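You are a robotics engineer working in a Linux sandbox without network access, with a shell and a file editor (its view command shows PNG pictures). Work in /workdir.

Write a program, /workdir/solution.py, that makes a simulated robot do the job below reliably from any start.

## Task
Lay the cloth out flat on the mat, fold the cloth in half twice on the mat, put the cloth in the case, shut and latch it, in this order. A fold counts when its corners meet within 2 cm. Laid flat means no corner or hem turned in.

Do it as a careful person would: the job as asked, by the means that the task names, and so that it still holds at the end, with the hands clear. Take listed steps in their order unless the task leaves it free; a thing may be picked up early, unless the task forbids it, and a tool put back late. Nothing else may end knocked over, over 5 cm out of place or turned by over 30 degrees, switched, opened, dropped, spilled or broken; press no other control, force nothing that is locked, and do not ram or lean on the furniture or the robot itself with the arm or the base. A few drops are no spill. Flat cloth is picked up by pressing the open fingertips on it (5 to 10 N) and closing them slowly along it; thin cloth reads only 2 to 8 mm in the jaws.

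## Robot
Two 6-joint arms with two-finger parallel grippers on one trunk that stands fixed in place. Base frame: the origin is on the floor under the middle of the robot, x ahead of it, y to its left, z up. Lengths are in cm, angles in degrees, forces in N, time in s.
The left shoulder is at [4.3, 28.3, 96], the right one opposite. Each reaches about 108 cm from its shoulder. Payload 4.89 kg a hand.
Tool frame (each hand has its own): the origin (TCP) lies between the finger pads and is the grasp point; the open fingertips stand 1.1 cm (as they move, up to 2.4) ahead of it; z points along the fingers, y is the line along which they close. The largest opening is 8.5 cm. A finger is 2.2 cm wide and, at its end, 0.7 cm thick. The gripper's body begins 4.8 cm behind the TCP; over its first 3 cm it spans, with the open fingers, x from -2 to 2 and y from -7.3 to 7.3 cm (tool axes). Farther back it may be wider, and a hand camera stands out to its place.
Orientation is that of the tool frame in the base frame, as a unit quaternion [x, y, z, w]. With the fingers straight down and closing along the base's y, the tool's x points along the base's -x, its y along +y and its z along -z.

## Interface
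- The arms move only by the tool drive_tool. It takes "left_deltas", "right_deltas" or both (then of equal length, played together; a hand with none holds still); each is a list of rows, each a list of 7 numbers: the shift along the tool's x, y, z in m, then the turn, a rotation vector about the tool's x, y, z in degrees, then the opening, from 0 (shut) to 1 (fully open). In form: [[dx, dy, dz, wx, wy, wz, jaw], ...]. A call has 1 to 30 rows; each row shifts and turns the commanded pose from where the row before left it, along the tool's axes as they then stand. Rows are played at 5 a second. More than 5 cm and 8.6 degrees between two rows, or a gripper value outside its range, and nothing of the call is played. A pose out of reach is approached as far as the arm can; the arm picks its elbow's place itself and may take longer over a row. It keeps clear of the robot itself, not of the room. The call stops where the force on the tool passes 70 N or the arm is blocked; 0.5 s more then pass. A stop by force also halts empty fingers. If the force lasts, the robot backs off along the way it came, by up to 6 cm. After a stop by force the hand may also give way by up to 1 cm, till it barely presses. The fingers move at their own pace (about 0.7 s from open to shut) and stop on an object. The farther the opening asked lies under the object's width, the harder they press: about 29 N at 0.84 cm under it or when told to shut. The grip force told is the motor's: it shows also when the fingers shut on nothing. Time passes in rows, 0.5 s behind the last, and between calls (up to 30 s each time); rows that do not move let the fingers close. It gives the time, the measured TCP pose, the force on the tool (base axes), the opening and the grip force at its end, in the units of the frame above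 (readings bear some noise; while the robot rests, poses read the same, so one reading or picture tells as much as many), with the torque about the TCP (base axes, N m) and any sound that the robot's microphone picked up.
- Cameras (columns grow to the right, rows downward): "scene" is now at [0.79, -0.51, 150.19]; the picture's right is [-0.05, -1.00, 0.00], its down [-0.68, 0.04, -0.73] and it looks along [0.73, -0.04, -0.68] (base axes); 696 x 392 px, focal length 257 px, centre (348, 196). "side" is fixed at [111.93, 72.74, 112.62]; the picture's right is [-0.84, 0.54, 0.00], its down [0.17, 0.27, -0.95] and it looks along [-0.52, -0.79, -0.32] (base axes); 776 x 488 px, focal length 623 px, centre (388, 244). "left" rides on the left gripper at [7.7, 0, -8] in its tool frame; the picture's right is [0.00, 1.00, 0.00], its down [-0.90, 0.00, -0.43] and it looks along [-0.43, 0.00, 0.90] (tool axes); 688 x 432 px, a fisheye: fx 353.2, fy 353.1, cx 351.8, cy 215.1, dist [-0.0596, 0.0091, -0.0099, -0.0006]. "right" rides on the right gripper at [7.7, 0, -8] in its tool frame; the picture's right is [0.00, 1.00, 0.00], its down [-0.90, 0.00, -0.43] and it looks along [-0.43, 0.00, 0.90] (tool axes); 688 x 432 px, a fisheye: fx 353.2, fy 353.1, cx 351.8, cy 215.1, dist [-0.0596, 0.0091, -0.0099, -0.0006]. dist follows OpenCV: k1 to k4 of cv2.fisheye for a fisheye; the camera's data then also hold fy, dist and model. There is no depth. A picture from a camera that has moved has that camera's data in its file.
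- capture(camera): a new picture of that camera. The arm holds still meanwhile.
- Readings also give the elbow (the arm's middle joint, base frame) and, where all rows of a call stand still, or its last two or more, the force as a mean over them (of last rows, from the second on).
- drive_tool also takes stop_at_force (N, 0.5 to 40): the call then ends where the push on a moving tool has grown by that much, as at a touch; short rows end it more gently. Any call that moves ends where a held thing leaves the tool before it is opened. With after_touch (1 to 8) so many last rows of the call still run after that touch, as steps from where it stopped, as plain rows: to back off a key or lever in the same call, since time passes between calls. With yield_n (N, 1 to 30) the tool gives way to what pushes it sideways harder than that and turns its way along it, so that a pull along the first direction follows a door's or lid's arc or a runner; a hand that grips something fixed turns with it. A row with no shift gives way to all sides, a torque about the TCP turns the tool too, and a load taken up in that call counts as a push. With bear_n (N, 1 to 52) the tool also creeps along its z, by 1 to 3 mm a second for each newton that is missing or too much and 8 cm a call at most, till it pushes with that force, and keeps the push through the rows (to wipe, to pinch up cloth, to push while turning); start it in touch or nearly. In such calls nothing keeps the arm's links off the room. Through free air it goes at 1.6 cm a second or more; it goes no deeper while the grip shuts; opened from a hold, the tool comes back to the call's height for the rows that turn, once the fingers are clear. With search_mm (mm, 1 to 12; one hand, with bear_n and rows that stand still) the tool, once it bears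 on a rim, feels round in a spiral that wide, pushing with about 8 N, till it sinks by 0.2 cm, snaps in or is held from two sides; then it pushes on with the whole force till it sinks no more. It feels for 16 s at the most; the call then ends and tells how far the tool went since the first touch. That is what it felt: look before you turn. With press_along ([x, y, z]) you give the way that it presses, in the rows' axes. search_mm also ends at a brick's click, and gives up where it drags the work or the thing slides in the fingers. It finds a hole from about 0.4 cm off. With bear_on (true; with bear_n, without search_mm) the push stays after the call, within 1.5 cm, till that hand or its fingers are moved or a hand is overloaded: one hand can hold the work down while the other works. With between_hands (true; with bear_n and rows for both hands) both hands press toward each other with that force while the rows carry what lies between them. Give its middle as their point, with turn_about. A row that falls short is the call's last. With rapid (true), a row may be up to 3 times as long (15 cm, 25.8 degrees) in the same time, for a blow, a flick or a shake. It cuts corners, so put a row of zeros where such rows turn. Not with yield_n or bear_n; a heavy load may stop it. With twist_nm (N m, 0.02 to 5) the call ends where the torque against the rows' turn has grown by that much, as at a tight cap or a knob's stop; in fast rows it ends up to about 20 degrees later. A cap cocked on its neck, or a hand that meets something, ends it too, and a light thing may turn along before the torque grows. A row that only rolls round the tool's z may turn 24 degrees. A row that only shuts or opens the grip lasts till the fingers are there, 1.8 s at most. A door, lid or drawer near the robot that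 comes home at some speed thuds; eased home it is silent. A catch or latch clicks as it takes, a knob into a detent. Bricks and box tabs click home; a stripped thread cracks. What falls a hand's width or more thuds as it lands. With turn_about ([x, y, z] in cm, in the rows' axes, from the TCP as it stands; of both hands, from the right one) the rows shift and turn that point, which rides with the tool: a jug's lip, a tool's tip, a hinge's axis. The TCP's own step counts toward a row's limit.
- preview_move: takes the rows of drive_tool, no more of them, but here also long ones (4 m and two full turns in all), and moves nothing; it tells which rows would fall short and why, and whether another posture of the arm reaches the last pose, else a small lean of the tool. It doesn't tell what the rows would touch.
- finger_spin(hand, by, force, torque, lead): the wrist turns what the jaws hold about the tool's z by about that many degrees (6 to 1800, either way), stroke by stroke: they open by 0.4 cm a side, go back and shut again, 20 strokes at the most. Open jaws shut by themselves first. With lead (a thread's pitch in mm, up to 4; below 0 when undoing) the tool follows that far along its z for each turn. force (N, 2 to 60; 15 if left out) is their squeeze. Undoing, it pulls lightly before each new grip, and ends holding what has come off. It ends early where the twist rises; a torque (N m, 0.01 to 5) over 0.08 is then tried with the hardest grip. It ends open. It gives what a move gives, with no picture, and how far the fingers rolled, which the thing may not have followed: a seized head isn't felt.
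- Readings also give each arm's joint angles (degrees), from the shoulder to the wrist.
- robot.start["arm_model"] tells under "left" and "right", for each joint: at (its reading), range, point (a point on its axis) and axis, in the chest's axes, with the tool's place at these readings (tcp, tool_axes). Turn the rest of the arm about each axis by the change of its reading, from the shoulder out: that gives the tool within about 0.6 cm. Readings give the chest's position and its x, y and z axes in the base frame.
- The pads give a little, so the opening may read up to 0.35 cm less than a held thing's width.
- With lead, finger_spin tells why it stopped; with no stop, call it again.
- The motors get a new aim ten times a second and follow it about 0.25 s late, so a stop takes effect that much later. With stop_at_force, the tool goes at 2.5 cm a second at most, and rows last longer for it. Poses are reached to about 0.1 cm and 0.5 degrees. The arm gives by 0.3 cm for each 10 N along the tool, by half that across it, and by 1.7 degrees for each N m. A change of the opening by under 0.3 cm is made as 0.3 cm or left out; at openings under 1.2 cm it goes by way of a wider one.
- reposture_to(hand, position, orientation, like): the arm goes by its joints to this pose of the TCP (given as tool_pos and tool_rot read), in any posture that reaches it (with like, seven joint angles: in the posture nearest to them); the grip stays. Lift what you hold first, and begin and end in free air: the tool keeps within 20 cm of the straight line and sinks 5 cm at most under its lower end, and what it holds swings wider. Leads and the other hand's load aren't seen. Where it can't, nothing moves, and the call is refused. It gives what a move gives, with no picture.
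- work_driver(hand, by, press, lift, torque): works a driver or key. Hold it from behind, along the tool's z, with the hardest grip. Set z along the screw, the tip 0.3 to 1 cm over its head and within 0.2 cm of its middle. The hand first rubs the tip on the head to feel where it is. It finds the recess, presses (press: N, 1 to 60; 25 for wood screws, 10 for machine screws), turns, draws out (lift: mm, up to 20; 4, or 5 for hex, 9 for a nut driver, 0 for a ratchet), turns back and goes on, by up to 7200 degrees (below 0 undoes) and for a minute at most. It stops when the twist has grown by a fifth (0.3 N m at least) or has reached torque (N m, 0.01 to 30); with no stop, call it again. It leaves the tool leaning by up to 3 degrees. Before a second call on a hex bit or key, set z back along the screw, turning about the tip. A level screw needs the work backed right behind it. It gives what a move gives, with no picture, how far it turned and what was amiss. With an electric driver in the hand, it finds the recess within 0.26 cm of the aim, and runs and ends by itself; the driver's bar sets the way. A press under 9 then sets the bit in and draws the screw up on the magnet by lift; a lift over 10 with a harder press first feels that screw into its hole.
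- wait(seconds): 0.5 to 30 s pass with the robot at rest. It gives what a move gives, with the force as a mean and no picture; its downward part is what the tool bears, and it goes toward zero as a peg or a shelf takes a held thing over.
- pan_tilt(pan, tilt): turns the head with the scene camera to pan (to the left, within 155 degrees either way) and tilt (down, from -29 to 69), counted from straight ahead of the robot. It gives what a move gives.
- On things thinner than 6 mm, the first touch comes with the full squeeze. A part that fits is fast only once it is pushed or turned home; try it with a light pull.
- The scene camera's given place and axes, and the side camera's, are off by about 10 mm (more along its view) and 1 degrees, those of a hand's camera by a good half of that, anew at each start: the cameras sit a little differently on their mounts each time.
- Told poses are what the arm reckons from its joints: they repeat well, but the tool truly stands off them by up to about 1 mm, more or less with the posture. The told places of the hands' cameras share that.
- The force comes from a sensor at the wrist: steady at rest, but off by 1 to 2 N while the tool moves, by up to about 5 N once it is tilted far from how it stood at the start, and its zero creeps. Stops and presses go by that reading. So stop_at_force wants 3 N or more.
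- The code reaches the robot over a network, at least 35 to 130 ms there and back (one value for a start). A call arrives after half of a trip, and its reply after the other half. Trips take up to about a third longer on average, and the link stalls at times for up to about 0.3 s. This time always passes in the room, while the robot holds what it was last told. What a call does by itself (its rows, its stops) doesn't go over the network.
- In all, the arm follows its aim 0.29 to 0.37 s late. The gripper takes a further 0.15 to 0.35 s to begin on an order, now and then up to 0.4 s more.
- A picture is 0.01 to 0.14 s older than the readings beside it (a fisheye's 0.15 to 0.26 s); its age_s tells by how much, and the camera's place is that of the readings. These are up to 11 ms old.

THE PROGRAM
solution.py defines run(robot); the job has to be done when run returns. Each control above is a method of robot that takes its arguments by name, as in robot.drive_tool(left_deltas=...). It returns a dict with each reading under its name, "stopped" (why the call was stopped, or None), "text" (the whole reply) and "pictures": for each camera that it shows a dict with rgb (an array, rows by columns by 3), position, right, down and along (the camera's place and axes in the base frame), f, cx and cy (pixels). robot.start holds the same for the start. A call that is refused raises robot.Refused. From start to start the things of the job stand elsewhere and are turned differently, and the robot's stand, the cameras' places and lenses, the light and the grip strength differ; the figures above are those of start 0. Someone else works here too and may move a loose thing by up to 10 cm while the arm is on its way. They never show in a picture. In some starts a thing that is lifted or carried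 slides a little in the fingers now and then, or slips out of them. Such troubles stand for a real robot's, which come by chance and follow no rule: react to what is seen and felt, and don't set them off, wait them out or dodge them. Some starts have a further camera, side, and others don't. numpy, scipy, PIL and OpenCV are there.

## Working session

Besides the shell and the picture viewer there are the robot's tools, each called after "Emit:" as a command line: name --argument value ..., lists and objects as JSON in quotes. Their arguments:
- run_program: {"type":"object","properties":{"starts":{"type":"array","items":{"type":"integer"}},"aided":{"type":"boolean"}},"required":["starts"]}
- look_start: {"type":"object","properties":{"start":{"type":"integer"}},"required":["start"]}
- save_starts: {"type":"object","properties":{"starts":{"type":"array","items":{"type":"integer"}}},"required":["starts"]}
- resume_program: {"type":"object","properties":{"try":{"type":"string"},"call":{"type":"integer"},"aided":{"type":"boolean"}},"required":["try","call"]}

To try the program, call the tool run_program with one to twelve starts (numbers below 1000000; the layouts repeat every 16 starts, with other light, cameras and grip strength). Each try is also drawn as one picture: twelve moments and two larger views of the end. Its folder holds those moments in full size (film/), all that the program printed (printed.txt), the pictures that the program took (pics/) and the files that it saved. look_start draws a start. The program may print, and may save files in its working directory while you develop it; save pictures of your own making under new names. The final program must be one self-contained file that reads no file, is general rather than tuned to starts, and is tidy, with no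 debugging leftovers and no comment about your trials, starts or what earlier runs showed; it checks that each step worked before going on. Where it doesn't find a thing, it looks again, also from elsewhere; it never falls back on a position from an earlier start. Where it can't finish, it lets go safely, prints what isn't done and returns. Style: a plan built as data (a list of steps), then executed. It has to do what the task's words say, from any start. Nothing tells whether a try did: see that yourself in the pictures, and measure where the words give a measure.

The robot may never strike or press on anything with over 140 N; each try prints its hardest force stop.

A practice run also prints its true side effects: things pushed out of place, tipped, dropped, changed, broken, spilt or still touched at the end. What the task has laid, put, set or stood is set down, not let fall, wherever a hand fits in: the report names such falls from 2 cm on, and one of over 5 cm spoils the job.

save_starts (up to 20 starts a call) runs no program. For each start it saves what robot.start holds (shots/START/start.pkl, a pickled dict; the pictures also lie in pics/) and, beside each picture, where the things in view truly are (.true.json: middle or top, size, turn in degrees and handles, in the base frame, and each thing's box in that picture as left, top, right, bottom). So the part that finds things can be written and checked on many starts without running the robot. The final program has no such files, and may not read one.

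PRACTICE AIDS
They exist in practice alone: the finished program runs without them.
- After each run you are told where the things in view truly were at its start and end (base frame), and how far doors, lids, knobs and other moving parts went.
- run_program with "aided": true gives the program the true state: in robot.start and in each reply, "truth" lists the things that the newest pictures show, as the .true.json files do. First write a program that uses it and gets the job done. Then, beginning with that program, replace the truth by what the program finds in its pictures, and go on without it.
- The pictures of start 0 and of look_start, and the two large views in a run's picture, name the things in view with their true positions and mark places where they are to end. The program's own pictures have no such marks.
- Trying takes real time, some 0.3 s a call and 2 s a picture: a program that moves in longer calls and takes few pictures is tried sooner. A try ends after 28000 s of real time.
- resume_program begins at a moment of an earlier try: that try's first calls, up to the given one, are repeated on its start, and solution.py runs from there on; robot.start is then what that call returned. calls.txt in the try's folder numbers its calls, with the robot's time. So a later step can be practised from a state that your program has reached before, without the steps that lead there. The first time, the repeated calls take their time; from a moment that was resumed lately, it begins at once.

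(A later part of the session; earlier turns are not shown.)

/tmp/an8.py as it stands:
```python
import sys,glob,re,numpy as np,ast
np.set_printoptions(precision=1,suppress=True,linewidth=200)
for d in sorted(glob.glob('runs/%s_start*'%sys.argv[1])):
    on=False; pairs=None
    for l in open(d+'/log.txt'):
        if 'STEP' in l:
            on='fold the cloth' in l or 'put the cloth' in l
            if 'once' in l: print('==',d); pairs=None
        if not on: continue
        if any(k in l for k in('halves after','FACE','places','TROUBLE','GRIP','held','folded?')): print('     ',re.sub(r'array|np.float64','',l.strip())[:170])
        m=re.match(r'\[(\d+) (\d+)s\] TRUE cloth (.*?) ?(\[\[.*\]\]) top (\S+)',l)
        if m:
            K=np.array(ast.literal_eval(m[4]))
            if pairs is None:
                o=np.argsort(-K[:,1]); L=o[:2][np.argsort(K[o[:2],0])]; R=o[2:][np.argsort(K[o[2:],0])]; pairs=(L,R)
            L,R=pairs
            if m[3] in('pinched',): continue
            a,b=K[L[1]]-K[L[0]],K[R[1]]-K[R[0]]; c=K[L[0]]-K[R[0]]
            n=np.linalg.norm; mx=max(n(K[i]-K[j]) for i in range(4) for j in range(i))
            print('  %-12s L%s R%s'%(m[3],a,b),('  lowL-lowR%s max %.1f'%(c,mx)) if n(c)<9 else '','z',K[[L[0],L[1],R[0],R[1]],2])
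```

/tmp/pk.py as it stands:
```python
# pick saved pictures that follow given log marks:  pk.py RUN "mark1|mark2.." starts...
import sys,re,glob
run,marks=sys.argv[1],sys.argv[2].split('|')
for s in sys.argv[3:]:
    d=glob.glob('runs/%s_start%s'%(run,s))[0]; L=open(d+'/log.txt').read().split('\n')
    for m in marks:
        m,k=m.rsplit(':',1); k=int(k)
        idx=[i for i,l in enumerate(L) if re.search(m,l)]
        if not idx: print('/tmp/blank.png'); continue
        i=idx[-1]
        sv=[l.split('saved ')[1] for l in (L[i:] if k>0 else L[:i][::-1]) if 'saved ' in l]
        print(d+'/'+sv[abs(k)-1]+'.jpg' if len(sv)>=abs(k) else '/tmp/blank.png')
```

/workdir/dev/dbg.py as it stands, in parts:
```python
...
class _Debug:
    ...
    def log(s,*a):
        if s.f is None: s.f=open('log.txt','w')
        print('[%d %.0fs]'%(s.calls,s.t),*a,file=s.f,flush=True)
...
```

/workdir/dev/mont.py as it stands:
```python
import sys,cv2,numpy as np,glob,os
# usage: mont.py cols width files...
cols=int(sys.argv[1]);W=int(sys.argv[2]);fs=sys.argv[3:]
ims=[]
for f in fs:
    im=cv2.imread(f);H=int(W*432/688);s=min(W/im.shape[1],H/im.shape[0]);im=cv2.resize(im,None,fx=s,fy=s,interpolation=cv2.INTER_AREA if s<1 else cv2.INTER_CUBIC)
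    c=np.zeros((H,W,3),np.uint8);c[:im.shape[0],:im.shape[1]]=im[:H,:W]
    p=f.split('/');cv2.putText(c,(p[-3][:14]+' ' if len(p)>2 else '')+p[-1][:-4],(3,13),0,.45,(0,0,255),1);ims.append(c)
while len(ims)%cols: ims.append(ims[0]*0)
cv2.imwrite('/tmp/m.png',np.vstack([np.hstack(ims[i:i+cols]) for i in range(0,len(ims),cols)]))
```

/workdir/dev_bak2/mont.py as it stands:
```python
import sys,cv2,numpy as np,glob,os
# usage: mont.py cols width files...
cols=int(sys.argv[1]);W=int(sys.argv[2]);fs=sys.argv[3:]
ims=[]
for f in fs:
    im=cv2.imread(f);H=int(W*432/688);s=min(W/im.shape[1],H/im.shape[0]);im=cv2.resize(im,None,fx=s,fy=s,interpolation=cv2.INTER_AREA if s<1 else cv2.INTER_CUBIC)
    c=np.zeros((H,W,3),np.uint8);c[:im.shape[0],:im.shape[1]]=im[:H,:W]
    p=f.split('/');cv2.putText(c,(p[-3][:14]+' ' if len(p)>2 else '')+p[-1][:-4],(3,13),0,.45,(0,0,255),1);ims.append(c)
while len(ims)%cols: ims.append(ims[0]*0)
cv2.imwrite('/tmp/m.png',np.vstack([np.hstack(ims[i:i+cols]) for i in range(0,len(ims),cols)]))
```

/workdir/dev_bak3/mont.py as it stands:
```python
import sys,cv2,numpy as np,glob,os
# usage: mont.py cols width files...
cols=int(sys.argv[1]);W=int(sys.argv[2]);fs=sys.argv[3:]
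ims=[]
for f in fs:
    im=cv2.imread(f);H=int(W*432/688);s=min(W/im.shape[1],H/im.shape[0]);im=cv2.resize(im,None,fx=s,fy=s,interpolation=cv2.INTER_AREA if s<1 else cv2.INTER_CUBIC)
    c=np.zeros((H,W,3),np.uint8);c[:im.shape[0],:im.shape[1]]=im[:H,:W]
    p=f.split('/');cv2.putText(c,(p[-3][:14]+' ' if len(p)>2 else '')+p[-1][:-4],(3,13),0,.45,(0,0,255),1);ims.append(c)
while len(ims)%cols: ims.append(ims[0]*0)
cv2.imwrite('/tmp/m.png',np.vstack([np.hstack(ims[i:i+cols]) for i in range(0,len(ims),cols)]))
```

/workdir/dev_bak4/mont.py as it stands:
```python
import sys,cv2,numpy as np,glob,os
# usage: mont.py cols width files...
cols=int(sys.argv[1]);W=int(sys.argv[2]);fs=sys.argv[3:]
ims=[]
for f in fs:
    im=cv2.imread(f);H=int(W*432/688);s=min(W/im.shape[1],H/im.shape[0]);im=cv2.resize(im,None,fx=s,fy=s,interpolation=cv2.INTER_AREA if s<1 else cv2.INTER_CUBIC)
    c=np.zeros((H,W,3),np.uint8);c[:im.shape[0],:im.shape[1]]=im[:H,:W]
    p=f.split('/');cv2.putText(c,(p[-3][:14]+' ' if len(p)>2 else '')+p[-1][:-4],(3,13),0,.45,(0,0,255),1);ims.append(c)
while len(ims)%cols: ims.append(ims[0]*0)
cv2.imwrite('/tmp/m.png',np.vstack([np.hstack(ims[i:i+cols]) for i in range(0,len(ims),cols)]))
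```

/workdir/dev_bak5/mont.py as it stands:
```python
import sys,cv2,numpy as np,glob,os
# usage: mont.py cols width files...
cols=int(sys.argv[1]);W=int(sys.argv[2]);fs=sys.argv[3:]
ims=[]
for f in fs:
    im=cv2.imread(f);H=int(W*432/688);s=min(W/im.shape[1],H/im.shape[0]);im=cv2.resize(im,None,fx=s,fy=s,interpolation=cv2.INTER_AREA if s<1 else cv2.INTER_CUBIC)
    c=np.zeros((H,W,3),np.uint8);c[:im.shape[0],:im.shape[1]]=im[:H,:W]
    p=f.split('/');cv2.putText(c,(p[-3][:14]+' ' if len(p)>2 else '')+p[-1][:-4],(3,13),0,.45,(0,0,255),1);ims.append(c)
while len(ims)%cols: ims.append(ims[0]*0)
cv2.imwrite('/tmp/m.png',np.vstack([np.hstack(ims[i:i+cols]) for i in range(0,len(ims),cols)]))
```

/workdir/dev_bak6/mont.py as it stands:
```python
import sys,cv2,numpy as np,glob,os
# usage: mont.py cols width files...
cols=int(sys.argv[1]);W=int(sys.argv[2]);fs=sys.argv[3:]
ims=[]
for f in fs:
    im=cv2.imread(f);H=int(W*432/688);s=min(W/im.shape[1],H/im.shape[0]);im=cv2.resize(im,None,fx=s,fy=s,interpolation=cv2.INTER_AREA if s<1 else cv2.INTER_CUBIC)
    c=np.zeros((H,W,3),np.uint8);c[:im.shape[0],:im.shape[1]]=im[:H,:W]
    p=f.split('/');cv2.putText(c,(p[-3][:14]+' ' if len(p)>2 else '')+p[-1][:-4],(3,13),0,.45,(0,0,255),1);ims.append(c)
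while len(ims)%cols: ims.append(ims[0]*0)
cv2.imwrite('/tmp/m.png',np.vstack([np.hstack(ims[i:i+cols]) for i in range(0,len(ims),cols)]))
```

```bash
cd /workdir; grep -v "  view\|landed" runs/096_start52/log.txt | grep -n "" | awk -F: '$1>0' | grep -A14 "CHOOSE" | tail -75 | head -32 | cut -c1-220; python3 dev/mont.py 8 250 $(ls runs/096_start49/d*look.jpg runs/096_start52/d*look.jpg | head -48)
```

```text
416:[410 872s] TRUE cloth look [[69.3, -12.1, 74.8], [88.4, -11.8, 75.2], [89.9, 13.9, 75.0], [73.2, 3.0, 75.3]] top 78.3 d01,12,23,30,02,13=[19.1 25.7 19.9 15.6 33.2 21.2] open 0.62
417:[410 872s] area 471
418:[410 872s]   saved d045_look
419:[410 872s] flat? [85.36 29.61 24.52 50.96] [59.72 37.08] gaps [51.37  3.48  0.91  1.03] hem 9.99 over -3.9
420:[410 872s] hem? [ 68.41 -12.08  71.71   8.41] 20.8 bulge 0.8
421:[410 872s] CHOOSE [] 0.65 True 0
422:[410 872s] TROUBLE the cloth is no longer where it was
423:[411 877s]   drive  l [ 49.9  46.9 109.   -0.1   0.1  -0.1] w8.51 F[ 0.9 -0.2  0.2] | r [ 79.3 -14.5 110.    0.1  -0.1   0.2] w8.51 F[-0.3  0.7  0.5]  
424:[412 881s]   drive  l [ 49.9  46.9 109.   -0.1   0.1  -0.1] w8.51 F[ 0.3 -0.1  0.2] | r [ 49.8 -46.9 109.3  -0.3   0.1  -0.1] w8.51 F[0.7 1.1 0.6]  
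425:[412 881s] STEP lay the cloth out flat
426:[416 887s]   drive  l [ 79.3  11.7 110.1   0.5  -0.1   0.2] w8.51 F[0. 0. 0.] | r [ 79.2 -14.3 110.    0.1  -0.3   0.1] w8.51 F[0.  0.5 0.5]  
427:[419 887s] TRUE cloth look [[69.3, -12.1, 74.8], [88.4, -11.8, 75.2], [89.9, 13.9, 75.0], [73.2, 3.0, 75.3]] top 78.3 d01,12,23,30,02,13=[19.1 25.7 19.9 15.6 33.2 21.2] open 0.62
428:[419 887s] area 472
429:[419 887s]   saved d046_look
430:[419 887s] flat? [105.96  29.85  24.65  71.74] [79.25 37.19] gaps [72.16  3.69  0.93  1.14] hem 10.38 over -3.9
431:[419 887s] hem? [ 68.38 -12.07  71.72   8.42] 20.8 bulge 1.0
432:[419 887s] CHOOSE [] 0.65 True 0
433:[419 887s] TROUBLE the cloth is no longer where it was
434:[420 892s]   drive  l [ 50.1  47.1 109.   -0.    0.1  -0.2] w8.51 F[ 0.4 -0.3  0.2] | r [ 79.2 -14.3 110.    0.1  -0.3   0.1] w8.51 F[-0.3  0.9  0.3]  
435:[421 896s]   drive  l [ 50.2  47.  109.   -0.1  -0.   -0.1] w8.51 F[ 0.2 -0.3  0.2] | r [ 50.  -47.  109.1   0.1   0.2  -0.3] w8.51 F[0.  1.2 1. ]  
436:[421 896s] STEP lay the cloth out flat
437:[425 902s]   drive  l [ 79.   11.5 110.2  -0.    0.   -0.1] w8.51 F[0.4 0.2 0. ] | r [ 79.2 -14.5 110.3   0.1   0.2   0.1] w8.51 F[ 0.  -0.2  1.2]  
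438:[428 902s] TRUE cloth look [[69.3, -12.1, 74.8], [88.4, -11.8, 75.2], [89.9, 13.9, 75.0], [73.2, 3.0, 75.3]] top 78.3 d01,12,23,30,02,13=[19.1 25.7 19.9 15.6 33.2 21.2] open 0.62
439:[428 902s] area 471
440:[428 902s]   saved d047_look
441:[428 902s] flat? [92.67 29.68 24.59 58.36] [66.61 37.11] gaps [58.79  3.51  0.9   1.1 ] hem 10.17 over -3.9
442:[428 902s] hem? [ 68.4  -12.05  71.73   8.41] 20.7 bulge 1.0
443:[428 902s] CHOOSE [] 0.65 True 0
444:[428 902s] TROUBLE the cloth is no longer where it was
445:[429 907s]   drive  l [ 79.   11.5 110.2  -0.1  -0.   -0.1] w8.51 F[ 0.5  0.1 -0.2] | r [ 49.7 -46.8 109.1  -0.3   0.    0.3] w8.51 F[0.4 0.4 0.2]  
446:[430 911s]   drive  l [ 50.1  47.  109.2  -0.1   0.1   0.1] w8.51 F[ 0.5 -0.4  0. ] | r [ 49.8 -46.8 109.1  -0.3  -0.1   0.2] w8.51 F[0.3 0.5 0.2]  
447:[430 911s] STEP lay the cloth out flat
```

View /tmp/m.png

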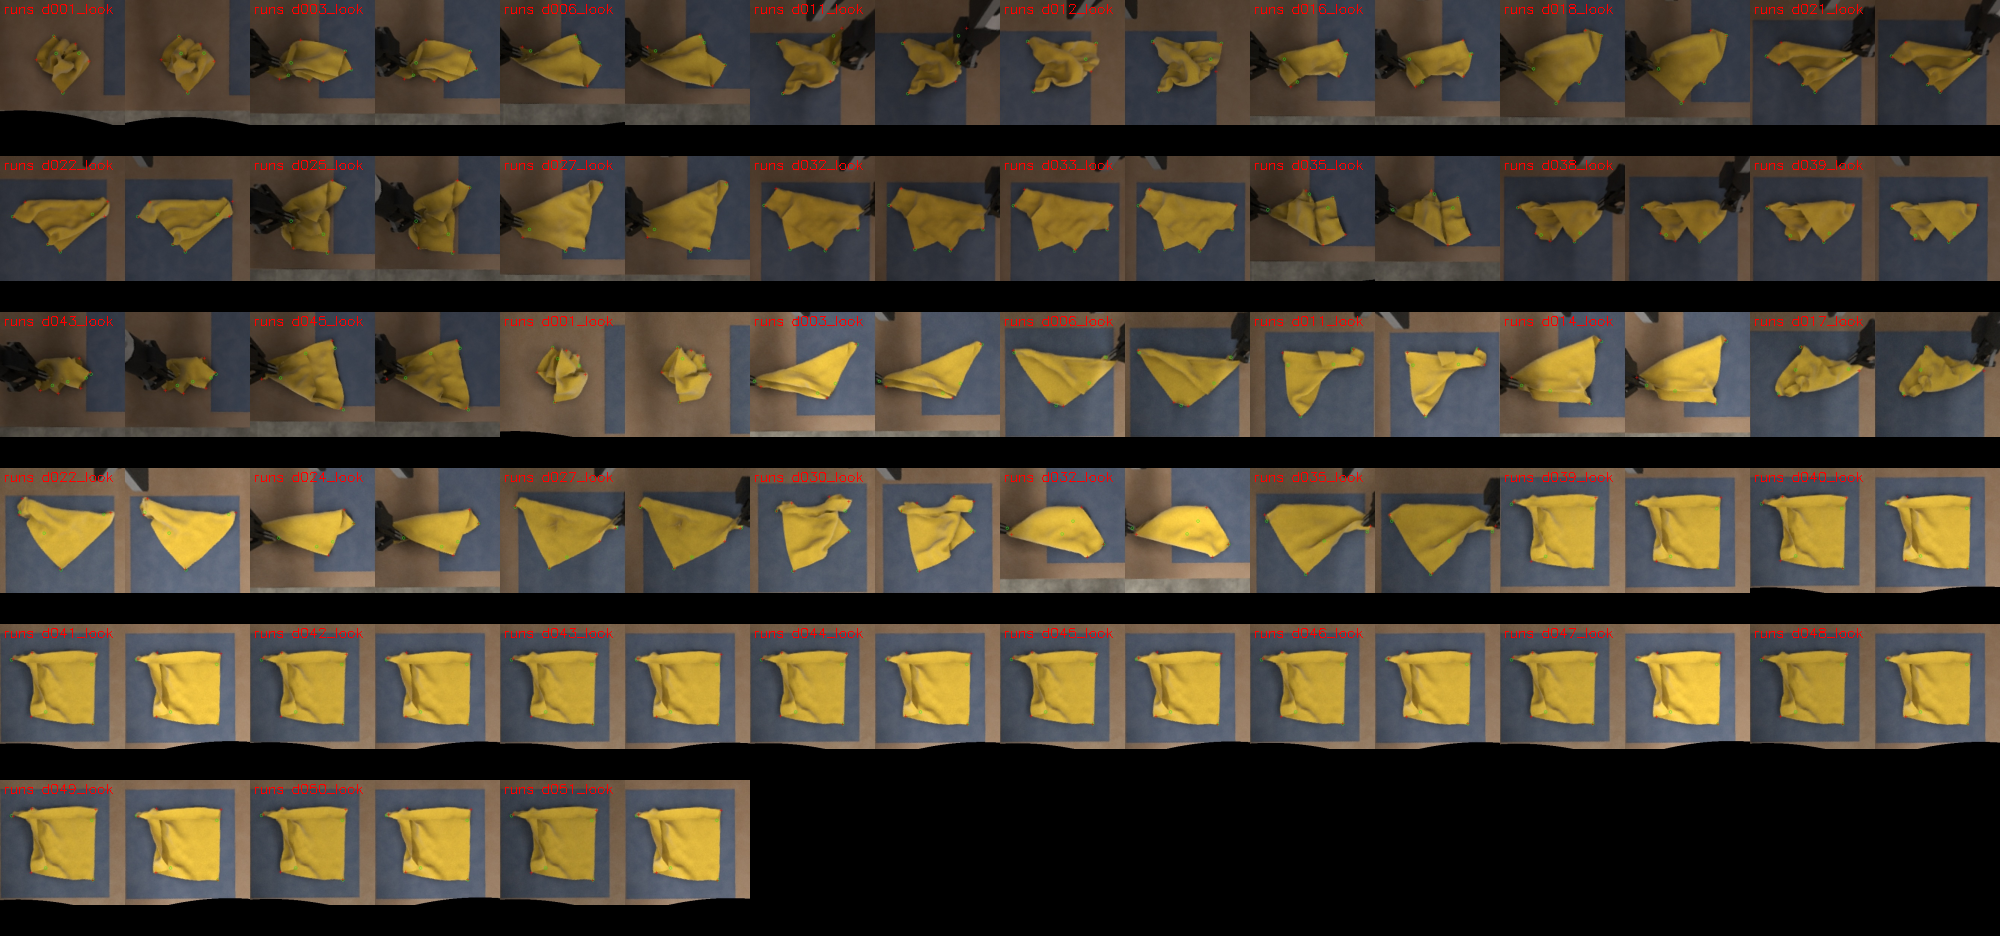

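```bash
cd /workdir; for s in 48 50 53 55 56 58 59 60 61 63; do echo "== $s"; grep -h "TRUE cloth look\|flat?\|CHOOSE\|STEP fold the cloth once" runs/096_start$s/log.txt | awk '/TRUE cloth look/{o=$NF; t=$0; sub(/.*top /,"",t); sub(/ .*/,"",t); next} /flat\?/{if(o>0.9){print o,t,$0; p=1} else p=0; next} p{print "      ",$0}' | sed "s/\[[0-9]* [0-9]*s\]//; s/'//g" | cut -c1-170; done; python3 dev/mont.py 6 330 $(ls runs/096_start58/d0{38,39,40,41,42,43}* ) $(python3 /tmp/pk.py 096 "cloth released:1|cloth released:2|cloth released:3|cloth released:4|cloth released:5|cloth released:6" 63 53)
```

```text
== 48
0.99 75.1  flat? [27.33 27.15 27.46 27.36] [39.11 38.17] gaps [0.3  0.54 0.48 0.11] hem 0.43 over -1.8
        STEP fold the cloth once
== 50
0.95 76.9  flat? [27.87 27.04 25.92 27.11] [38.3  37.99] gaps [0.6  0.61 2.25 0.44] hem 2.09 over 5.6
        CHOOSE [opened, opened, opened] 1.0 True 1
0.97 76.7  flat? [26.83 27.71 27.03 26.94] [39.34 37.37] gaps [0.62 0.29 0.54 0.25] hem 1.48 over 4.9
        CHOOSE [opened, opened, opened, ironed] 1.02 True 0
0.96 75.6  flat? [27.27 27.85 26.95 27.09] [38.47 38.72] gaps [0.42 0.69 0.02 0.27] hem 0.6 over -2.3
        STEP fold the cloth once
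== 53
0.98 75.1  flat? [27.57 27.14 27.32 27.15] [38.55 38.66] gaps [0.54 0.13 0.78 0.03] hem 0.59 over -2.1
        STEP fold the cloth once
== 55
1.00 74.9  flat? [27.43 27.53 27.02 26.98] [37.99 39.05] gaps [0.07 0.18 0.3  0.1 ] hem 0.27 over -1.7
        STEP fold the cloth once
== 56
0.99 74.8  flat? [27.39 27.55 27.73 27.38] [38.98 38.83] gaps [0.12 0.33 0.96 0.06] hem 0.77 over -2.0
        CHOOSE [opened, toward] 1.05 True 1
0.99 74.8  flat? [27.43 27.61 27.7  27.31] [38.95 38.87] gaps [0.08 0.48 0.28 0.1 ] hem 0.36 over -2.0
        STEP fold the cloth once
== 58
1.00 74.7  flat? [27.37 27.53 27.29 27.45] [38.96 38.57] gaps [0.33 0.6  0.23 0.12] hem 0.52 over -1.7
        STEP fold the cloth once
1.00 75.1  flat? [26.93 27.66 27.24 27.39] [38.56 38.68] gaps [0.21 0.59 0.19 0.33] hem 0.71 over -1.9
        CHOOSE [opened, toward] 1.0 True 0
1.00 75.0  flat? [27.01 27.73 27.49 27.16] [38.67 38.68] gaps [0.14 0.44 0.26 0.18] hem 0.59 over -1.6
        STEP fold the cloth once
== 59
0.97 76.3  flat? [25.72 27.78 27.72 26.25] [37.49 38.45] gaps [0.13 0.57 0.43 0.55] hem 1.14 over -1.9
        CHOOSE [opened, toward] 1.0 True 0
0.97 75.7  flat? [25.81 27.78 27.87 26.23] [37.5 38.6] gaps [0.21 0.4  0.46 0.35] hem 1.53 over -1.6
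        CHOOSE [opened, toward, toward] 1.0 True 0
1.00 74.9  flat? [27.72 27.64 27.09 27.41] [38.46 39.22] gaps [0.22 0.41 0.06 0.15] hem 0.32 over 7.6
        CHOOSE [opened, toward, toward, away] 1.05 True 0
1.00 75.5  flat? [27.59 27.68 26.6  26.93] [37.94 38.98] gaps [0.02 0.62 0.05 0.23] hem 0.74 over -1.8
        CHOOSE [opened, toward, toward, away, toward] 1.03 True 0
1.00 74.9  flat? [27.8  27.5  27.01 27.32] [38.53 38.98] gaps [0.2  0.67 0.09 0.11] hem 0.46 over -2.2
        STEP fold the cloth once
== 60
0.97 75.5  flat? [27.78 27.35 26.36 26.43] [38.87 37.4 ] gaps [0.23 0.43 0.53 0.12] hem 1.28 over -2.2
        CHOOSE [opened, opened, toward] 1.01 True 0
0.99 75.3  flat? [27.67 27.34 26.78 27.1 ] [38.81 38.17] gaps [0.39 0.47 0.43 0.03] hem 0.72 over -2.0
        CHOOSE [opened, opened, toward, toward] 1.03 True 0
1.00 75.4  flat? [27.72 26.99 27.1  27.37] [38.58 38.62] gaps [0.42 0.18 0.12 0.65] hem 0.95 over 0.8
        CHOOSE [opened, opened, toward, toward, away] 1.03 True 0
1.00 74.9  flat? [27.73 27.46 27.48 27.08] [39.23 38.37] gaps [0.15 0.04 0.18 0.07] hem 0.41 over -1.6
        STEP fold the cloth once
== 61
0.93 76.2  flat? [24.95 26.85 28.1  27.89] [39.63 36.45] gaps [1.25 3.65 0.39 0.45] hem 3.09 over 0.2
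        CHOOSE [opened, away] 0.98 True 1
0.93 76.2  flat? [24.86 26.72 28.23 27.99] [39.7  36.36] gaps [0.99 3.53 0.49 0.49] hem 3.02 over 0.5
        CHOOSE [opened, away, ironed] 0.98 True 1
1.00 75.4  flat? [27.31 27.78 27.69 27.54] [38.64 39.36] gaps [0.17 0.19 0.3  0.2 ] hem 0.44 over -1.3
        STEP fold the cloth once
0.99 75.2  flat? [27.57 28.06 27.46 27.43] [38.89 39.26] gaps [0.22 0.35 0.5  0.23] hem 0.51 over -2.0
        STEP fold the cloth once
== 63
0.98 75.5  flat? [27.36 27.22 26.89 26.78] [38.15 38.39] gaps [0.04 1.08 0.39 0.4 ] hem 0.89 over -2.0
        CHOOSE [opened, opened, toward] 1.02 True 1
0.99 75.2  flat? [27.36 27.11 27.06 27.07] [38.1  38.69] gaps [0.08 1.24 0.35 0.34] hem 0.96 over -2.0
        CHOOSE [opened, opened, toward, ironed] 1.02 True 1
0.99 75.6  flat? [27.41 27.61 27.01 26.71] [38.08 38.8 ] gaps [0.21 1.02 0.31 0.3 ] hem 0.76 over -2.4
        CHOOSE [opened, opened, toward, ironed, toward] 1.03 True 1
1.00 75.3  flat? [26.95 27.53 27.19 27.07] [38.39 38.5 ] gaps [0.06 0.61 0.42 0.34] hem 0.56 over -2.4
        STEP fold the cloth once
```

View /tmp/m.png

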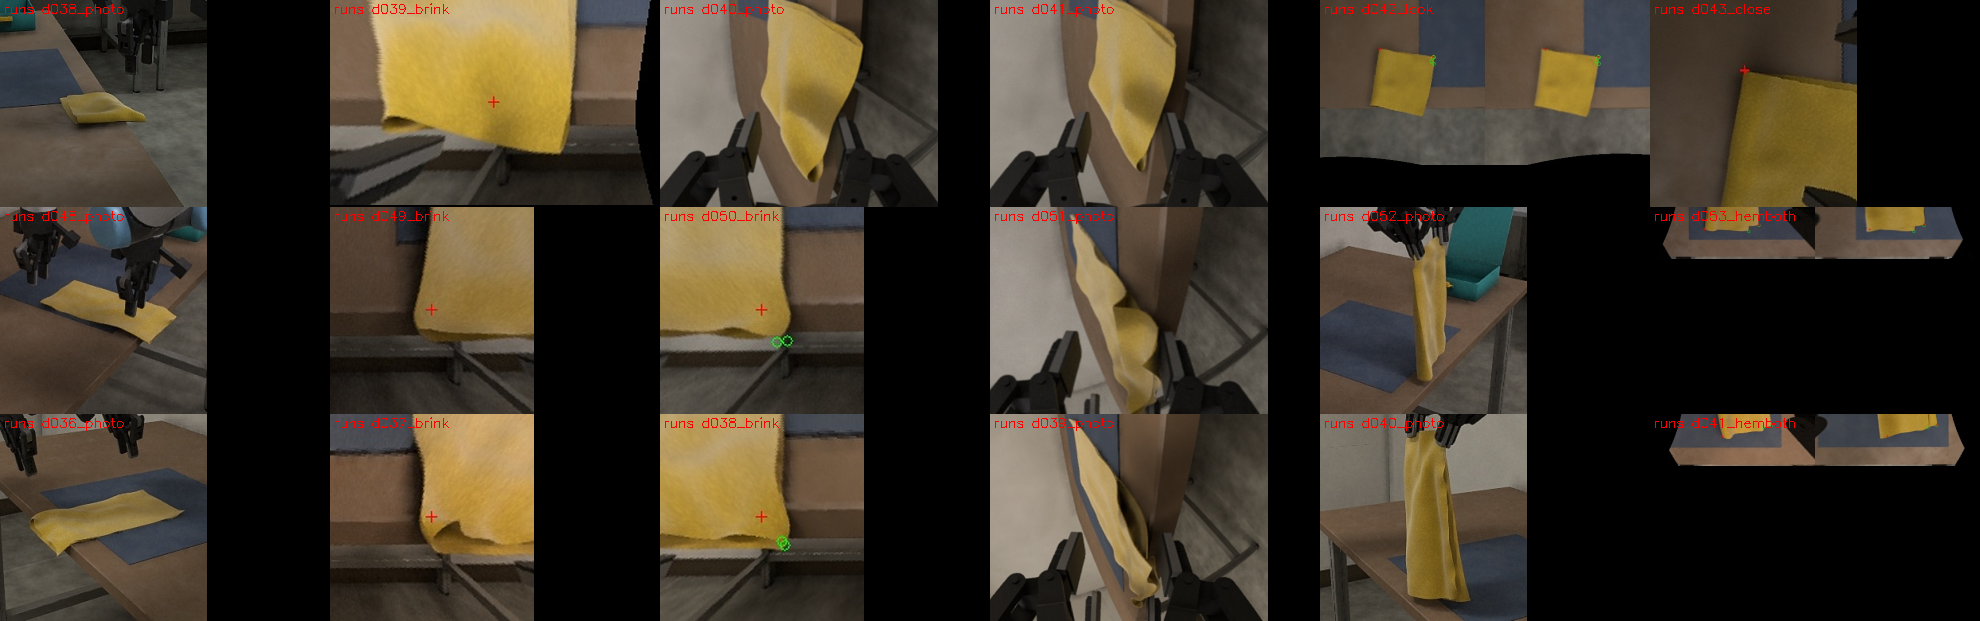

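```bash
cd /workdir; grep -A16 "TRUE cloth at brink" runs/096_start63/log.txt | grep -v "view\|saved" | grep -B1 -A12 "^\[346" | cut -c1-260 | head -20; grep -A12 "TRUE cloth at brink" runs/096_start59/log.txt | grep -v "view\|saved" | grep -A9 "^\[342" | cut -c1-260 | head -12; grep -h "held \[" runs/096*/log.txt; python3 /tmp/an8.py 096 | head -60
```

```text
--
[346 706s] TRUE cloth at brink [[83.1, -6.9, 74.3], [83.1, -6.9, 74.6], [55.8, -7.0, 73.2], [55.7, -6.2, 73.1]] top 75.3 d01,12,23,30,02,13=[ 0.3 27.3  0.8 27.4 27.3 27.4] open 0.52
[346 706s] places [14.9   5.11] [14.5   4.61] [2.51 2.2 ] brink [ 58.18 -10.1 ]
[347 709s]   drive  l [ 59.2   4.3  71.6 -99.1  63.5 -17.9] w5.08 F[-1.9 -6.2  3.7] | r [ 58.9  -5.   72.3 100.2  64.1  19.7] w5.80 F[-11.6   7.7  20.4]  
[348 710s]   drive  l [ 59.2   4.3  71.6 -99.6  63.7 -18.6] w5.08 F[-2.  -6.8  4.7] | r [ 59.   -5.   72.  100.7  63.9  19.2] w6.44 F[-15.5  20.6  28.5]  
[349 712s]   drive  l [ 59.1   4.3  75.8 -99.   62.9 -17.9] w4.99 F[-1.1 -7.   0.9] | r [59.7 -6.1 74.7 98.1 61.7 17.5] w5.04 F[-2.   1.2  2.1]  
[350 713s]   drive  l [ 59.1   4.3  75.9 -99.6  63.2 -18.5] w4.99 F[-1.  -6.8  1. ] | r [59.1 -5.4 75.9 99.8 63.1 18.6] w5.04 F[-1.3  0.8  2.8]  
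[351 713s] TRUE cloth brushed [[83.0, -6.9, 74.3], [82.9, -7.0, 74.6], [57.4, -7.6, 74.1], [56.5, -6.1, 75.6]] top 76.2 d01,12,23,30,02,13=[ 0.3 25.5  2.3 26.5 25.6 26.4] open 0.51
[352 715s]   drive  l [ 57.6   4.4  74.2 -98.9  63.6 -17.8] w0.32 F[-0.6 -6.1  3.3] | r [57.7 -5.5 74.2 99.8 63.1 18.7] w0.39 F[-0.8  0.7  5. ]  
[352 715s] FACE [0.32, 0.39] [array([57.62,  4.44, 74.21]), array([57.74, -5.45, 74.2 ])]
[352 715s] TRUE cloth face [[83.0, -6.9, 74.3], [82.8, -7.1, 74.6], [57.4, -7.5, 74.3], [57.2, -5.0, 74.5]] top 75.7 d01,12,23,30,02,13=[ 0.4 25.4  2.5 25.9 25.6 25.7] open 0.51
[353 716s]   drive  l [ 58.1   4.4  76.5 -99.4  62.9 -18.4] w0.23 F[-1.5 -7.5  1.1] | r [58.1 -5.5 76.4 99.8 63.1 18.7] w0.32 F[-1.9  0.3  2.4]  
[354 720s]   drive  l [ 68.6   1.  102.2 -89.8   0.3 -15. ] w0.23 F[-0.7 -1.7 -1.2] | r [ 68.6  -9.  102.2  90.3  -0.1  14.9] w0.32 F[-0.7  1.2  1.2]  
[355 722s]   drive  l [ 61.6   0.9 101.8 -87.5 -14.7 -15.2] w0.23 F[-0.2  0.1 -1.2] | r [ 61.7  -9.1 101.8  88.3 -14.5  14.8] w0.32 F[ 1.3 -0.6  0.8]  
[356 722s] TRUE cloth hanging [[60.5, -11.2, 76.8], [63.4, -8.2, 75.0], [61.8, -11.0, 102.1], [61.9, -8.7, 102.3]] top 103.9 d01,12,23,30,02,13=[ 4.5 27.3  2.3 25.7 25.3 27.3] open 0.08
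[342 707s] TRUE cloth at brink [[83.8, -6.9, 74.4], [83.5, -6.9, 74.3], [56.6, -6.7, 72.5], [56.4, -7.0, 73.1]] top 75.1 d01,12,23,30,02,13=[ 0.3 27.   0.7 27.4 27.3 27.1] open 0.51
[342 707s] places [14.92  5.02] [15.22  4.72] [2.6 2.4] brink [58.16 -9.98]
[343 710s]   drive  l [ 59.2   5.1  71.7 -99.   63.5 -17.8] w5.04 F[-2.6 -2.8  2.4] | r [59.3 -5.1 71.7 99.5 63.6 17.7] w5.04 F[-0.6  1.3  3.4]  
[344 713s]   drive  l [ 59.1   5.1  76.  -98.8  63.5 -16.9] w5.04 F[-1.5 -2.2 -0.4] | r [59.1 -5.2 76.  98.6 63.4 17.3] w5.00 F[0.6 1.2 0.2]  
[345 713s] TRUE cloth brushed [[83.9, -6.9, 74.4], [83.5, -6.9, 74.3], [56.7, -6.2, 74.8], [57.0, -6.6, 75.4]] top 75.8 d01,12,23,30,02,13=[ 0.4 26.8  0.8 26.9 27.2 26.5] open 0.51
[346 715s]   drive  l [ 57.7   5.3  74.3 -98.9  63.7 -17.6] w0.20 F[-1.  -2.1  2.6] | r [57.7 -5.3 74.3 98.9 63.4 17.5] w0.23 F[0.9 1.1 1.2]  
[346 715s] FACE [0.2, 0.23] [array([57.72,  5.25, 74.34]), array([57.69, -5.29, 74.26])]
[346 715s] TRUE cloth face [[83.9, -6.9, 74.4], [83.5, -6.9, 74.3], [56.8, -6.3, 74.7], [56.5, -6.3, 74.8]] top 74.9 d01,12,23,30,02,13=[ 0.4 26.7  0.3 27.4 27.1 27. ] open 0.51
[347 716s]   drive  l [ 58.1   5.2  76.5 -98.9  63.5 -17.6] w0.20 F[-1.8 -2.6 -0.1] | r [58.  -5.2 76.6 98.9 63.4 17.5] w0.23 F[0.6 1.1 0.4]  
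[348 720s]   drive  l [ 68.7   1.2 102.6 -90.2  -0.2 -14. ] w0.20 F[-1.4 -0.6 -0.5] | r [ 68.8  -9.1 102.5  90.3  -0.1  13.7] w0.23 F[-0.4  0.8  0.2]  
[349 722s]   drive  l [ 61.7   1.1 102.1 -87.7 -14.6 -14.2] w0.20 F[-0.6 -0.3  0.2] | r [ 61.7  -9.2 102.1  87.9 -14.7  14.5] w0.23 F[-0.2  0.3 -0.3]  
[225 436s] held [1.85 1.45] [1.2 2.8]
[293 602s] held [2.26 1.95] [1.31 4.35]
[263 548s] held [1.65 1.95] [1.79 2.91]
[255 495s] held [1.95 2.05] [1.58 2.23]
[245 503s] held [1.35 2.05] [2.11 3.19]
[455 943s] held [1.75 2.05] [2.31 2.99]
[359 739s] held [1.95 1.75] [1.3 1.9]
[419 853s] held [1.95 1.26] [2.25 3.22]
[347 685s] held [1.95 2.15] [1.72 2.47]
[365 738s] held [1.86 1.55] [1.33 2.57]
== runs/096_start48
      [181 359s] GRIP [('left', 0, 4.3, ([78.8, 12. ]), 0.19, True), ('right', 0, 4.3, ([ 79.4, -11.4]), 0.19, True)]
      [184 359s]   halves after left [78.82 12.01] [([12.32, 11.72]), ([12.07, 11.72])]
      [184 359s]   halves after right [ 79.43 -11.42] [([12.09, 11.72]), ([12.17, 11.85])]
  lifted       L[ 1.  -0.8  0.6] R[ 0.5 -0.1  0.1]  z [76.1 76.7 75.8 75.9]
  before comb  L[ 0.9 -0.8  0.6] R[ 1.  -0.1  0.2]  z [75.7 76.3 75.2 75.4]
  fold 1       L[ 0.3 -0.7 -0.7] R[ 0.2 -0.2 -0.1]  z [75.  74.3 74.5 74.4]
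  lifted       L[ 0.6 -0.5  0.2] R[ 0.6 -0.2  0.1]  z [76.2 76.4 75.9 76. ]
  turned       L[0.3 0.6 0.3] R[-0.1  0.8  0.1]  z [75.5 75.8 75.4 75.5]
  down         L[ 0.4  0.4 -0.4] R[-0.1  0.3 -0.1]  z [74.5 74.1 74.4 74.3]
  drawn        L[ 0.5  0.6 -0.4] R[ 0.   0.2 -0.1]  z [73.2 72.8 74.4 74.3]
  released     L[ 0.8  0.6 -0.4] R[ 0.   0.2 -0.1]  z [72.9 72.5 74.4 74.3]
  at brink     L[ 0.8  0.6 -0.4] R[ 0.   0.2 -0.1]  z [72.9 72.5 74.4 74.3]
      [208 406s] places [ 4.97 -4.89] [ 5.27 -5.19] [2.5 2.1] brink [58.07 -0.05]
  brushed      L[ 0.8  0.3 -0.5] R[0.2 0.1 0. ]  z [74.8 74.3 74.3 74.3]
      [212 413s] FACE [0.25, 0.19] [([57.66,  5.25, 74.33]), ([57.69, -5.24, 74.41])]
  face         L[ 0.6  0.  -0.4] R[0.2 0.1 0. ]  z [75.4 75.  74.3 74.3]
  hanging      L[-0.2  0.  -0.5] R[ 0.   0.6 -0.1]  z [104.  103.5  76.5  76.4]
  half laid    L[ 0.1  0.  -0.6] R[-0.2  0.3  0.1]  z [85.7 85.1 74.3 74.4]
  over         L[ 0.4  0.1 -0.4] R[-0.3  0.3  0.1]   lowL-lowR[-0.3  0.9  2.7] max 2.9 z [77.  76.6 74.3 74.4]
  laid         L[ 0.2  0.3 -0.2] R[-0.3  0.3  0. ]   lowL-lowR[-0.6  0.5  0.4] max 0.9 z [74.7 74.5 74.3 74.3]
      [225 436s] held [1.85 1.45] [1.2 2.8]
  look         L[ 0.2  0.3 -0.2] R[-0.3  0.3  0. ]   lowL-lowR[-0.6  0.5  0.4] max 0.9 z [74.7 74.5 74.3 74.3]
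      [229 442s] folded? [0.22 0.56 0.5  0.34] gaps [0.59 0.29 0.3  0.33] out 0.21 area 0.269
      [243 470s] GRIP [('right', 0, 6.2, ([79.2,  1. ]), 0.19, True)]
  towed        L[-0.2 -0.1 -0.2] R[-0.4 -0.1  0. ]   lowL-lowR[-0.8  0.   0.4] max 1.0 z [74.7 74.5 74.3 74.3]
  at brink     L[-0.2 -0.1 -0.2] R[-0.4 -0.1  0. ]   lowL-lowR[-0.8  0.   0.4] max 1.0 z [74.7 74.5 74.3 74.3]
      [251 486s] places [14.97] [15.47] [3.3] brink [58.07 -0.05]
  brushed      L[-0.6 -0.3 -0.1] R[-0.2 -0.2  0. ]   lowL-lowR[-0.2  0.2  0.3] max 0.8 z [74.6 74.5 74.3 74.3]
      [255 494s] FACE [0.25] [([57.53, 15.46, 74.25])]
  face         L[-0.4 -0.3  0. ] R[-0.1 -0.2  0. ]   lowL-lowR[-0.3  0.2  0.2] max 0.7 z [74.5 74.5 74.3 74.3]
  hanging      L[-1.4  0.   0.6] R[ 0.4 -0.8  0.3]   lowL-lowR[ 2.8 -2.4  0.7] max 3.8 z [78.7 79.3 78.  78.3]
  over the wall L[-0.1  0.9  1. ] R[-0.2  0.5  0.3]   lowL-lowR[-0.7  0.1 -0.2] max 1.5 z [77.  78.  77.2 77.5]
  set down     L[-0.7  0.7  0.1] R[-0.6  0.7 -0.1]   lowL-lowR[-0.8  0.4 -0.3] max 1.9 z [74.5 74.6 74.8 74.7]
  stowed       L[-0.7  0.7  0.1] R[-0.6  0.7 -0.1]   lowL-lowR[-0.8  0.3 -0.3] max 1.8 z [74.5 74.6 74.8 74.7]
== runs/096_start50
      [437 969s] GRIP [('left', 0, 4.3, ([80. ,  1.8]), 0.2, True), ('right', 0, 4.3, ([ 80.3, -21.8]), 0.2, True)]
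      [440 969s]   halves after left [79.87  1.89] [([12.21, 12.5 ]), ([11.9, 12.5])]
      [440 969s]   halves after right [ 80.31 -21.76] [([12.2 , 13.29]), ([12.39, 13.1 ])]
      [446 981s] TROUBLE the fingers did not take the cloth by its very middle
== runs/096_start53
      [249 523s] GRIP [('left', 0, 4.3, ([84.6, 11.7]), 0.24, True), ('right', 0, 4.3, ([ 84.7, -11.5]), 0.24, True)]
      [252 523s]   halves after left [84.5  11.69] [([12.11, 12.11]), ([11.6 , 12.11])]
      [252 523s]   halves after right [ 84.73 -11.46] [([12.11, 12.21]), ([12.1 , 12.21])]
  lifted       L[ 0.5  0.6 -0.9] R[0.8 0.9 0.4]  z [77.  76.1 76.1 76.5]
  before comb  L[ 1.2  0.6 -1. ] R[1.  0.9 0.4]  z [76.7 75.7 75.7 76.1]
  fold 1       L[-0.4  0.2  0. ] R[ 0.2  0.6 -0.4]  z [74.7 74.7 75.2 74.8]
  lifted       L[ 0.3  0.6 -0.8] R[0.6 0.9 0.3]  z [76.9 76.1 76.1 76.4]
  turned       L[-0.8  0.  -0.5] R[-1.2  0.7  0.3]  z [76.1 75.6 75.6 75.9]
  down         L[-0.4 -0.3 -0.1] R[-0.8  0.3 -0.4]  z [74.7 74.6 75.1 74.7]
  drawn        L[-0.3 -0.3 -0.4] R[-0.8  0.2 -0.4]  z [72.9 72.5 75.1 74.7]
  released     L[-0.3 -0.2 -0.4] R[-0.7  0.1 -0.4]  z [72.8 72.4 75.2 74.8]
  at brink     L[-0.3 -0.2 -0.4] R[-0.7  0.1 -0.4]  z [72.8 72.4 75.2 74.8]
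      [276 571s] places [ 4.98 -4.87] [ 4.08 -5.27] [2.91 2.6 ] brink [63.13 -0.17]
  brushed      L[ 0.5 -0.4  0.2] R[-0.6  0.1 -0.3]  z [75.2 75.4 75.1 74.8]
      [280 578s] FACE [0.28, 0.24] [([62.63,  3.9 , 74.43]), ([62.71, -5.44, 74.53])]
  face         L[ 0.4 -0.6 -0.3] R[-0.2  0.6 -0.4]  z [75.6 75.3 75.2 74.8]
  hanging      L[-0.1 -0.6 -0.2] R[-1.3  1.   0.7]  z [104.2 104.   77.2  77.9]
  half laid    L[ 0.  -0.5 -0.2] R[-0.6  2.3  0. ]  z [85.9 85.7 74.3 74.3]
  over         L[ 0.1 -0.6 -0.1] R[-0.6  2.   0. ]   lowL-lowR[0.1 1.7 2.7] max 3.2 z [77.  76.9 74.3 74.3]Traceback (most recent call last):
  File "/tmp/an8.py", line 20, in <module>
    print('  %-12s L%s R%s'%(m[3],a,b),('  lowL-lowR%s max %.1f'%(c,mx)) if n(c)<9 else '','z',K[[L[0],L[1],R[0],R[1]],2])
    ~~~~~^^^^^^^^^^^^^^^^^^^^^^^^^^^^^^^^^^^^^^^^^^^^^^^^^^^^^^^^^^^^^^^^^^^^^^^^^^^^^^^^^^^^^^^^^^^^^^^^^^^^^^^^^^^^^^^^^
BrokenPipeError: [Errno 32] Broken pipe
```

```bash
cd /workdir; cat > /tmp/an10.py <<'EOF'
# ply offsets through the folds: per stage: held-end pair diff, free-end pair diff, held mean - free mean
import re,sys,glob,numpy as np
from ast import literal_eval as L
np.set_printoptions(precision=1,suppress=True,floatmode='fixed',sign=' ')
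want=sys.argv[2].split(',')
for w in want:
  print('--',w)
  for d in sorted(glob.glob('runs/'+sys.argv[1]+'_*')):
    H=None;seen=set()
    for l in open(d+'/log.txt'):
        m=re.search(r'TRUE cloth (.*?) (\[\[.*?\]\])',l)
        if not m: continue
        K=np.array(L(m[2])); t=m[1]
        if t=='pinched':
            left=np.argsort(-K[:,1])[:2]; right=np.argsort(-K[:,1])[2:]
            H=left[np.argsort(K[left,0])]; F=right[np.argsort(K[right,0])]; seen=set()   # first: near (lower ply of strip)
        if H is None: continue
        k=t
        while k in seen: k+='2'
        seen.add(k)
        if k==w:
            mx=max(np.linalg.norm(a-b) for a in K for b in K)
            c=K[H].mean(0)-K[F].mean(0)
            print(d[-2:],'held',K[H[1]]-K[H[0]],'free',K[F[1]]-K[F[0]],('held-free %s max %.1f'%(c,mx)) if mx<9 else '')
EOF
python3 /tmp/an10.py 096 "released,face,half laid,laid,towed,face2,stowed"
```

```text
-- released
48 held [ 0.8  0.6 -0.4] free [ 0.0  0.2 -0.1] 
53 held [-0.3 -0.2 -0.4] free [-0.7  0.1 -0.4] 
55 held [-0.2  0.3 -1.2] free [-0.8  0.1 -0.1] 
56 held [-0.2  0.3 -0.2] free [ 0.1  0.0 -0.5] 
58 held [-0.1  1.5 -0.5] free [-0.3  0.1 -0.3] 
58 held [-0.1  0.8 -0.3] free [ 0.1  0.1 -0.2] 
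59 held [ 0.2  0.3 -0.6] free [-0.3  0.0 -0.1] 
60 held [ 0.4  0.4 -0.5] free [ 0.3  0.1 -0.1] 
61 held [-0.3  0.4 -1.1] free [-0.7  0.1 -0.1] 
63 held [-0.1  0.8 -0.1] free [ 0.0  0.0 -0.3] 
-- face
48 held [ 0.6  0.0 -0.4] free [ 0.2  0.1  0.0] 
53 held [ 0.4 -0.6 -0.3] free [-0.2  0.6 -0.4] 
55 held [-0.4  0.3  0.1] free [-0.9  0.2 -0.1] 
56 held [-0.2  0.3  0.0] free [ 0.1  0.0 -0.5] 
58 held [-0.1  0.9  0.0] free [-0.3  0.1 -0.3] 
58 held [ 0.0  0.3 -0.1] free [ 0.1  0.1 -0.2] 
59 held [ 0.3  0.0 -0.1] free [-0.4  0.0 -0.1] 
60 held [-0.1  0.2 -0.1] free [ 0.3  0.1 -0.1] 
61 held [27.6  1.2 -0.8] free [27.6 -0.2 -0.9] 
61 held [-0.5  0.4  0.2] free [-0.8  0.1 -0.1] 
63 held [-0.2  2.5  0.2] free [ 0.2  0.2 -0.3] 
-- half laid
48 held [ 0.1  0.0 -0.6] free [-0.2  0.3  0.1] 
53 held [ 0.0 -0.5 -0.2] free [-0.6  2.3  0.0] 
55 held [-0.2  0.3  0.7] free [ 0.9  0.2  0.7] 
56 held [-0.1  0.2  0.3] free [ 0.1 -0.2  0.0] 
58 held [-0.1  0.9  0.3] free [ 0.2  0.1  0.1] 
58 held [ 0.0  0.3  0.2] free [-0.1 -0.1  0.2] 
59 held [ 0.0  0.0 -0.2] free [ 0.1  0.3  0.1] 
60 held [-0.1  0.3  0.3] free [ 0.1 -0.4  0.0] 
61 held [-0.1  0.4  0.7] free [ 0.7  0.1  0.0] 
63 held [ 0.0  2.3  0.2] free [ 1.6 -2.7  0.0] 
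-- laid
48 held [ 0.2  0.3 -0.2] free [-0.3  0.3  0.0] held-free [-0.3  0.5  0.3] max 0.9
53 held [ 0.0 -0.5 -0.1] free [-0.6  1.8  0.0] held-free [ 0.0  0.2  0.5] max 1.9
55 held [-0.8  0.2 -0.7] free [ 0.2  0.1  0.2] held-free [ 0.1 -0.0  0.4] max 1.1
56 held [-0.4  0.2  0.0] free [ 0.1 -0.2  0.0] held-free [-0.2  0.3  0.1] max 0.6
58 held [-0.2  0.5  0.0] free [ 0.1  0.0  0.0] held-free [-0.5  1.5  0.2] max 1.8
58 held [-0.3  0.3  0.0] free [-0.1 -0.1  0.1] held-free [ 0.1  0.1  0.4] max 0.5
59 held [ 0.1  0.1 -0.1] free [ 0.0  0.3  0.1] held-free [ 0.5  0.2  0.2] max 0.7
60 held [-0.3  0.2 -0.1] free [ 0.1 -0.4  0.0] held-free [-0.1 -0.4  0.2] max 0.8
61 held [-1.0  0.3 -0.4] free [ 0.7  0.1  0.1] held-free [-0.3  0.1  0.2] max 1.1
63 held [-0.9  1.9  1.0] free [ 1.6 -2.8  0.0] held-free [ 1.0  0.0  0.7] max 3.3
-- towed
48 held [-0.2 -0.1 -0.2] free [-0.4 -0.1  0.0] held-free [-0.7  0.0  0.3] max 1.0
53 held [ 0.3 -0.9 -0.1] free [-2.4 -0.3  0.0] held-free [-0.5  0.3  0.4] max 2.4
55 held [-0.4 -0.8 -0.6] free [-0.3  0.3  0.2] held-free [-0.5  0.4  0.4] max 1.3
56 held [-0.1 -0.3 -0.1] free [ 0.1  0.1  0.0] held-free [-0.5  0.1  0.2] max 0.6
58 held [-0.2 -0.4  0.0] free [-0.1  0.1  0.1] held-free [-1.6 -0.2  0.2] max 1.9
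58 held [-0.2 -0.5  0.0] free [-0.1 -0.1  0.1] held-free [-0.3  0.4  0.2] max 0.8
59 held [ 0.1 -0.4 -0.1] free [-0.4  0.2  0.1] held-free [-0.7  0.8  0.2] max 1.5
60 held [-0.2 -0.4 -0.3] free [ 0.1  0.1  0.0] held-free [ 0.2  0.2  0.3] max 0.7
61 held [-0.5 -1.6 -0.3] free [-0.2  0.7  0.1] held-free [-0.7  0.4  0.3] max 1.7
63 held [-2.0 -1.0  1.0] free [ 2.4  1.8  0.0] held-free [-0.6  1.4  0.7] max 3.2
-- face2
48 held [-0.4 -0.3  0.0] free [-0.1 -0.2  0.0] held-free [-0.5  0.1  0.2] max 0.7
53 held [ 0.2 -1.0  0.0] free [-1.9 -0.1  0.0] held-free [-0.2  0.5  0.5] max 1.9
55 held [-0.5 -0.8 -0.6] free [-0.2  0.3  0.2] held-free [-0.3  0.5  0.4] max 1.3
56 held [-0.2 -0.5 -0.1] free [ 0.1  0.1  0.0] held-free [-0.2  0.3  0.2] max 0.6
58 held [-0.3 -0.4  0.0] free [ 0.0  0.1  0.1] held-free [-1.5  0.1  0.2] max 1.6
59 held [-0.3 -0.6 -0.1] free [-0.3  0.1  0.1] held-free [-0.4  0.9  0.2] max 1.3
60 held [-0.1 -0.5 -0.4] free [ 0.4  0.2  0.0] held-free [ 0.5  0.3  0.2] max 1.1
61 held [-0.7 -1.7 -0.4] free [ 0.2  0.6  0.0] held-free [-0.3  0.6  0.3] max 1.9
63 held [-1.9 -0.7  1.0] free [ 2.3  1.6  0.0] held-free [-0.8  1.4  0.8] max 3.2
-- stowed
48 held [-0.7  0.7  0.1] free [-0.6  0.7 -0.1] held-free [-0.8  0.3 -0.2] max 1.8
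53 held [ 0.1  0.6  0.1] free [-3.4  3.0 -0.4] held-free [-1.3  2.1 -1.4] max 5.1
55 held [-0.4  0.4  0.4] free [-0.6  0.2 -0.2] held-free [-0.8  0.5  0.0] max 1.5
56 held [-0.1  0.3  0.0] free [ 0.3  0.9 -0.7] held-free [-0.1  0.6 -0.4] max 1.4
59 held [-0.1  0.2  0.0] free [-0.1  0.5 -0.1] held-free [-1.1  0.1 -0.2] max 1.3
60 held [ 0.0 -0.1  0.1] free [-0.5  0.7  0.0] held-free [ 0.2  0.3 -0.2] max 0.9
61 held [-1.1  1.9  0.0] free [-0.8  0.4  0.0] held-free [ 0.2 -0.5 -0.1] max 2.2
63 held [-0.6  0.8  0.0] free [ 0.2  0.6 -0.5] held-free [-2.1  1.3 -0.2] max 3.1
```

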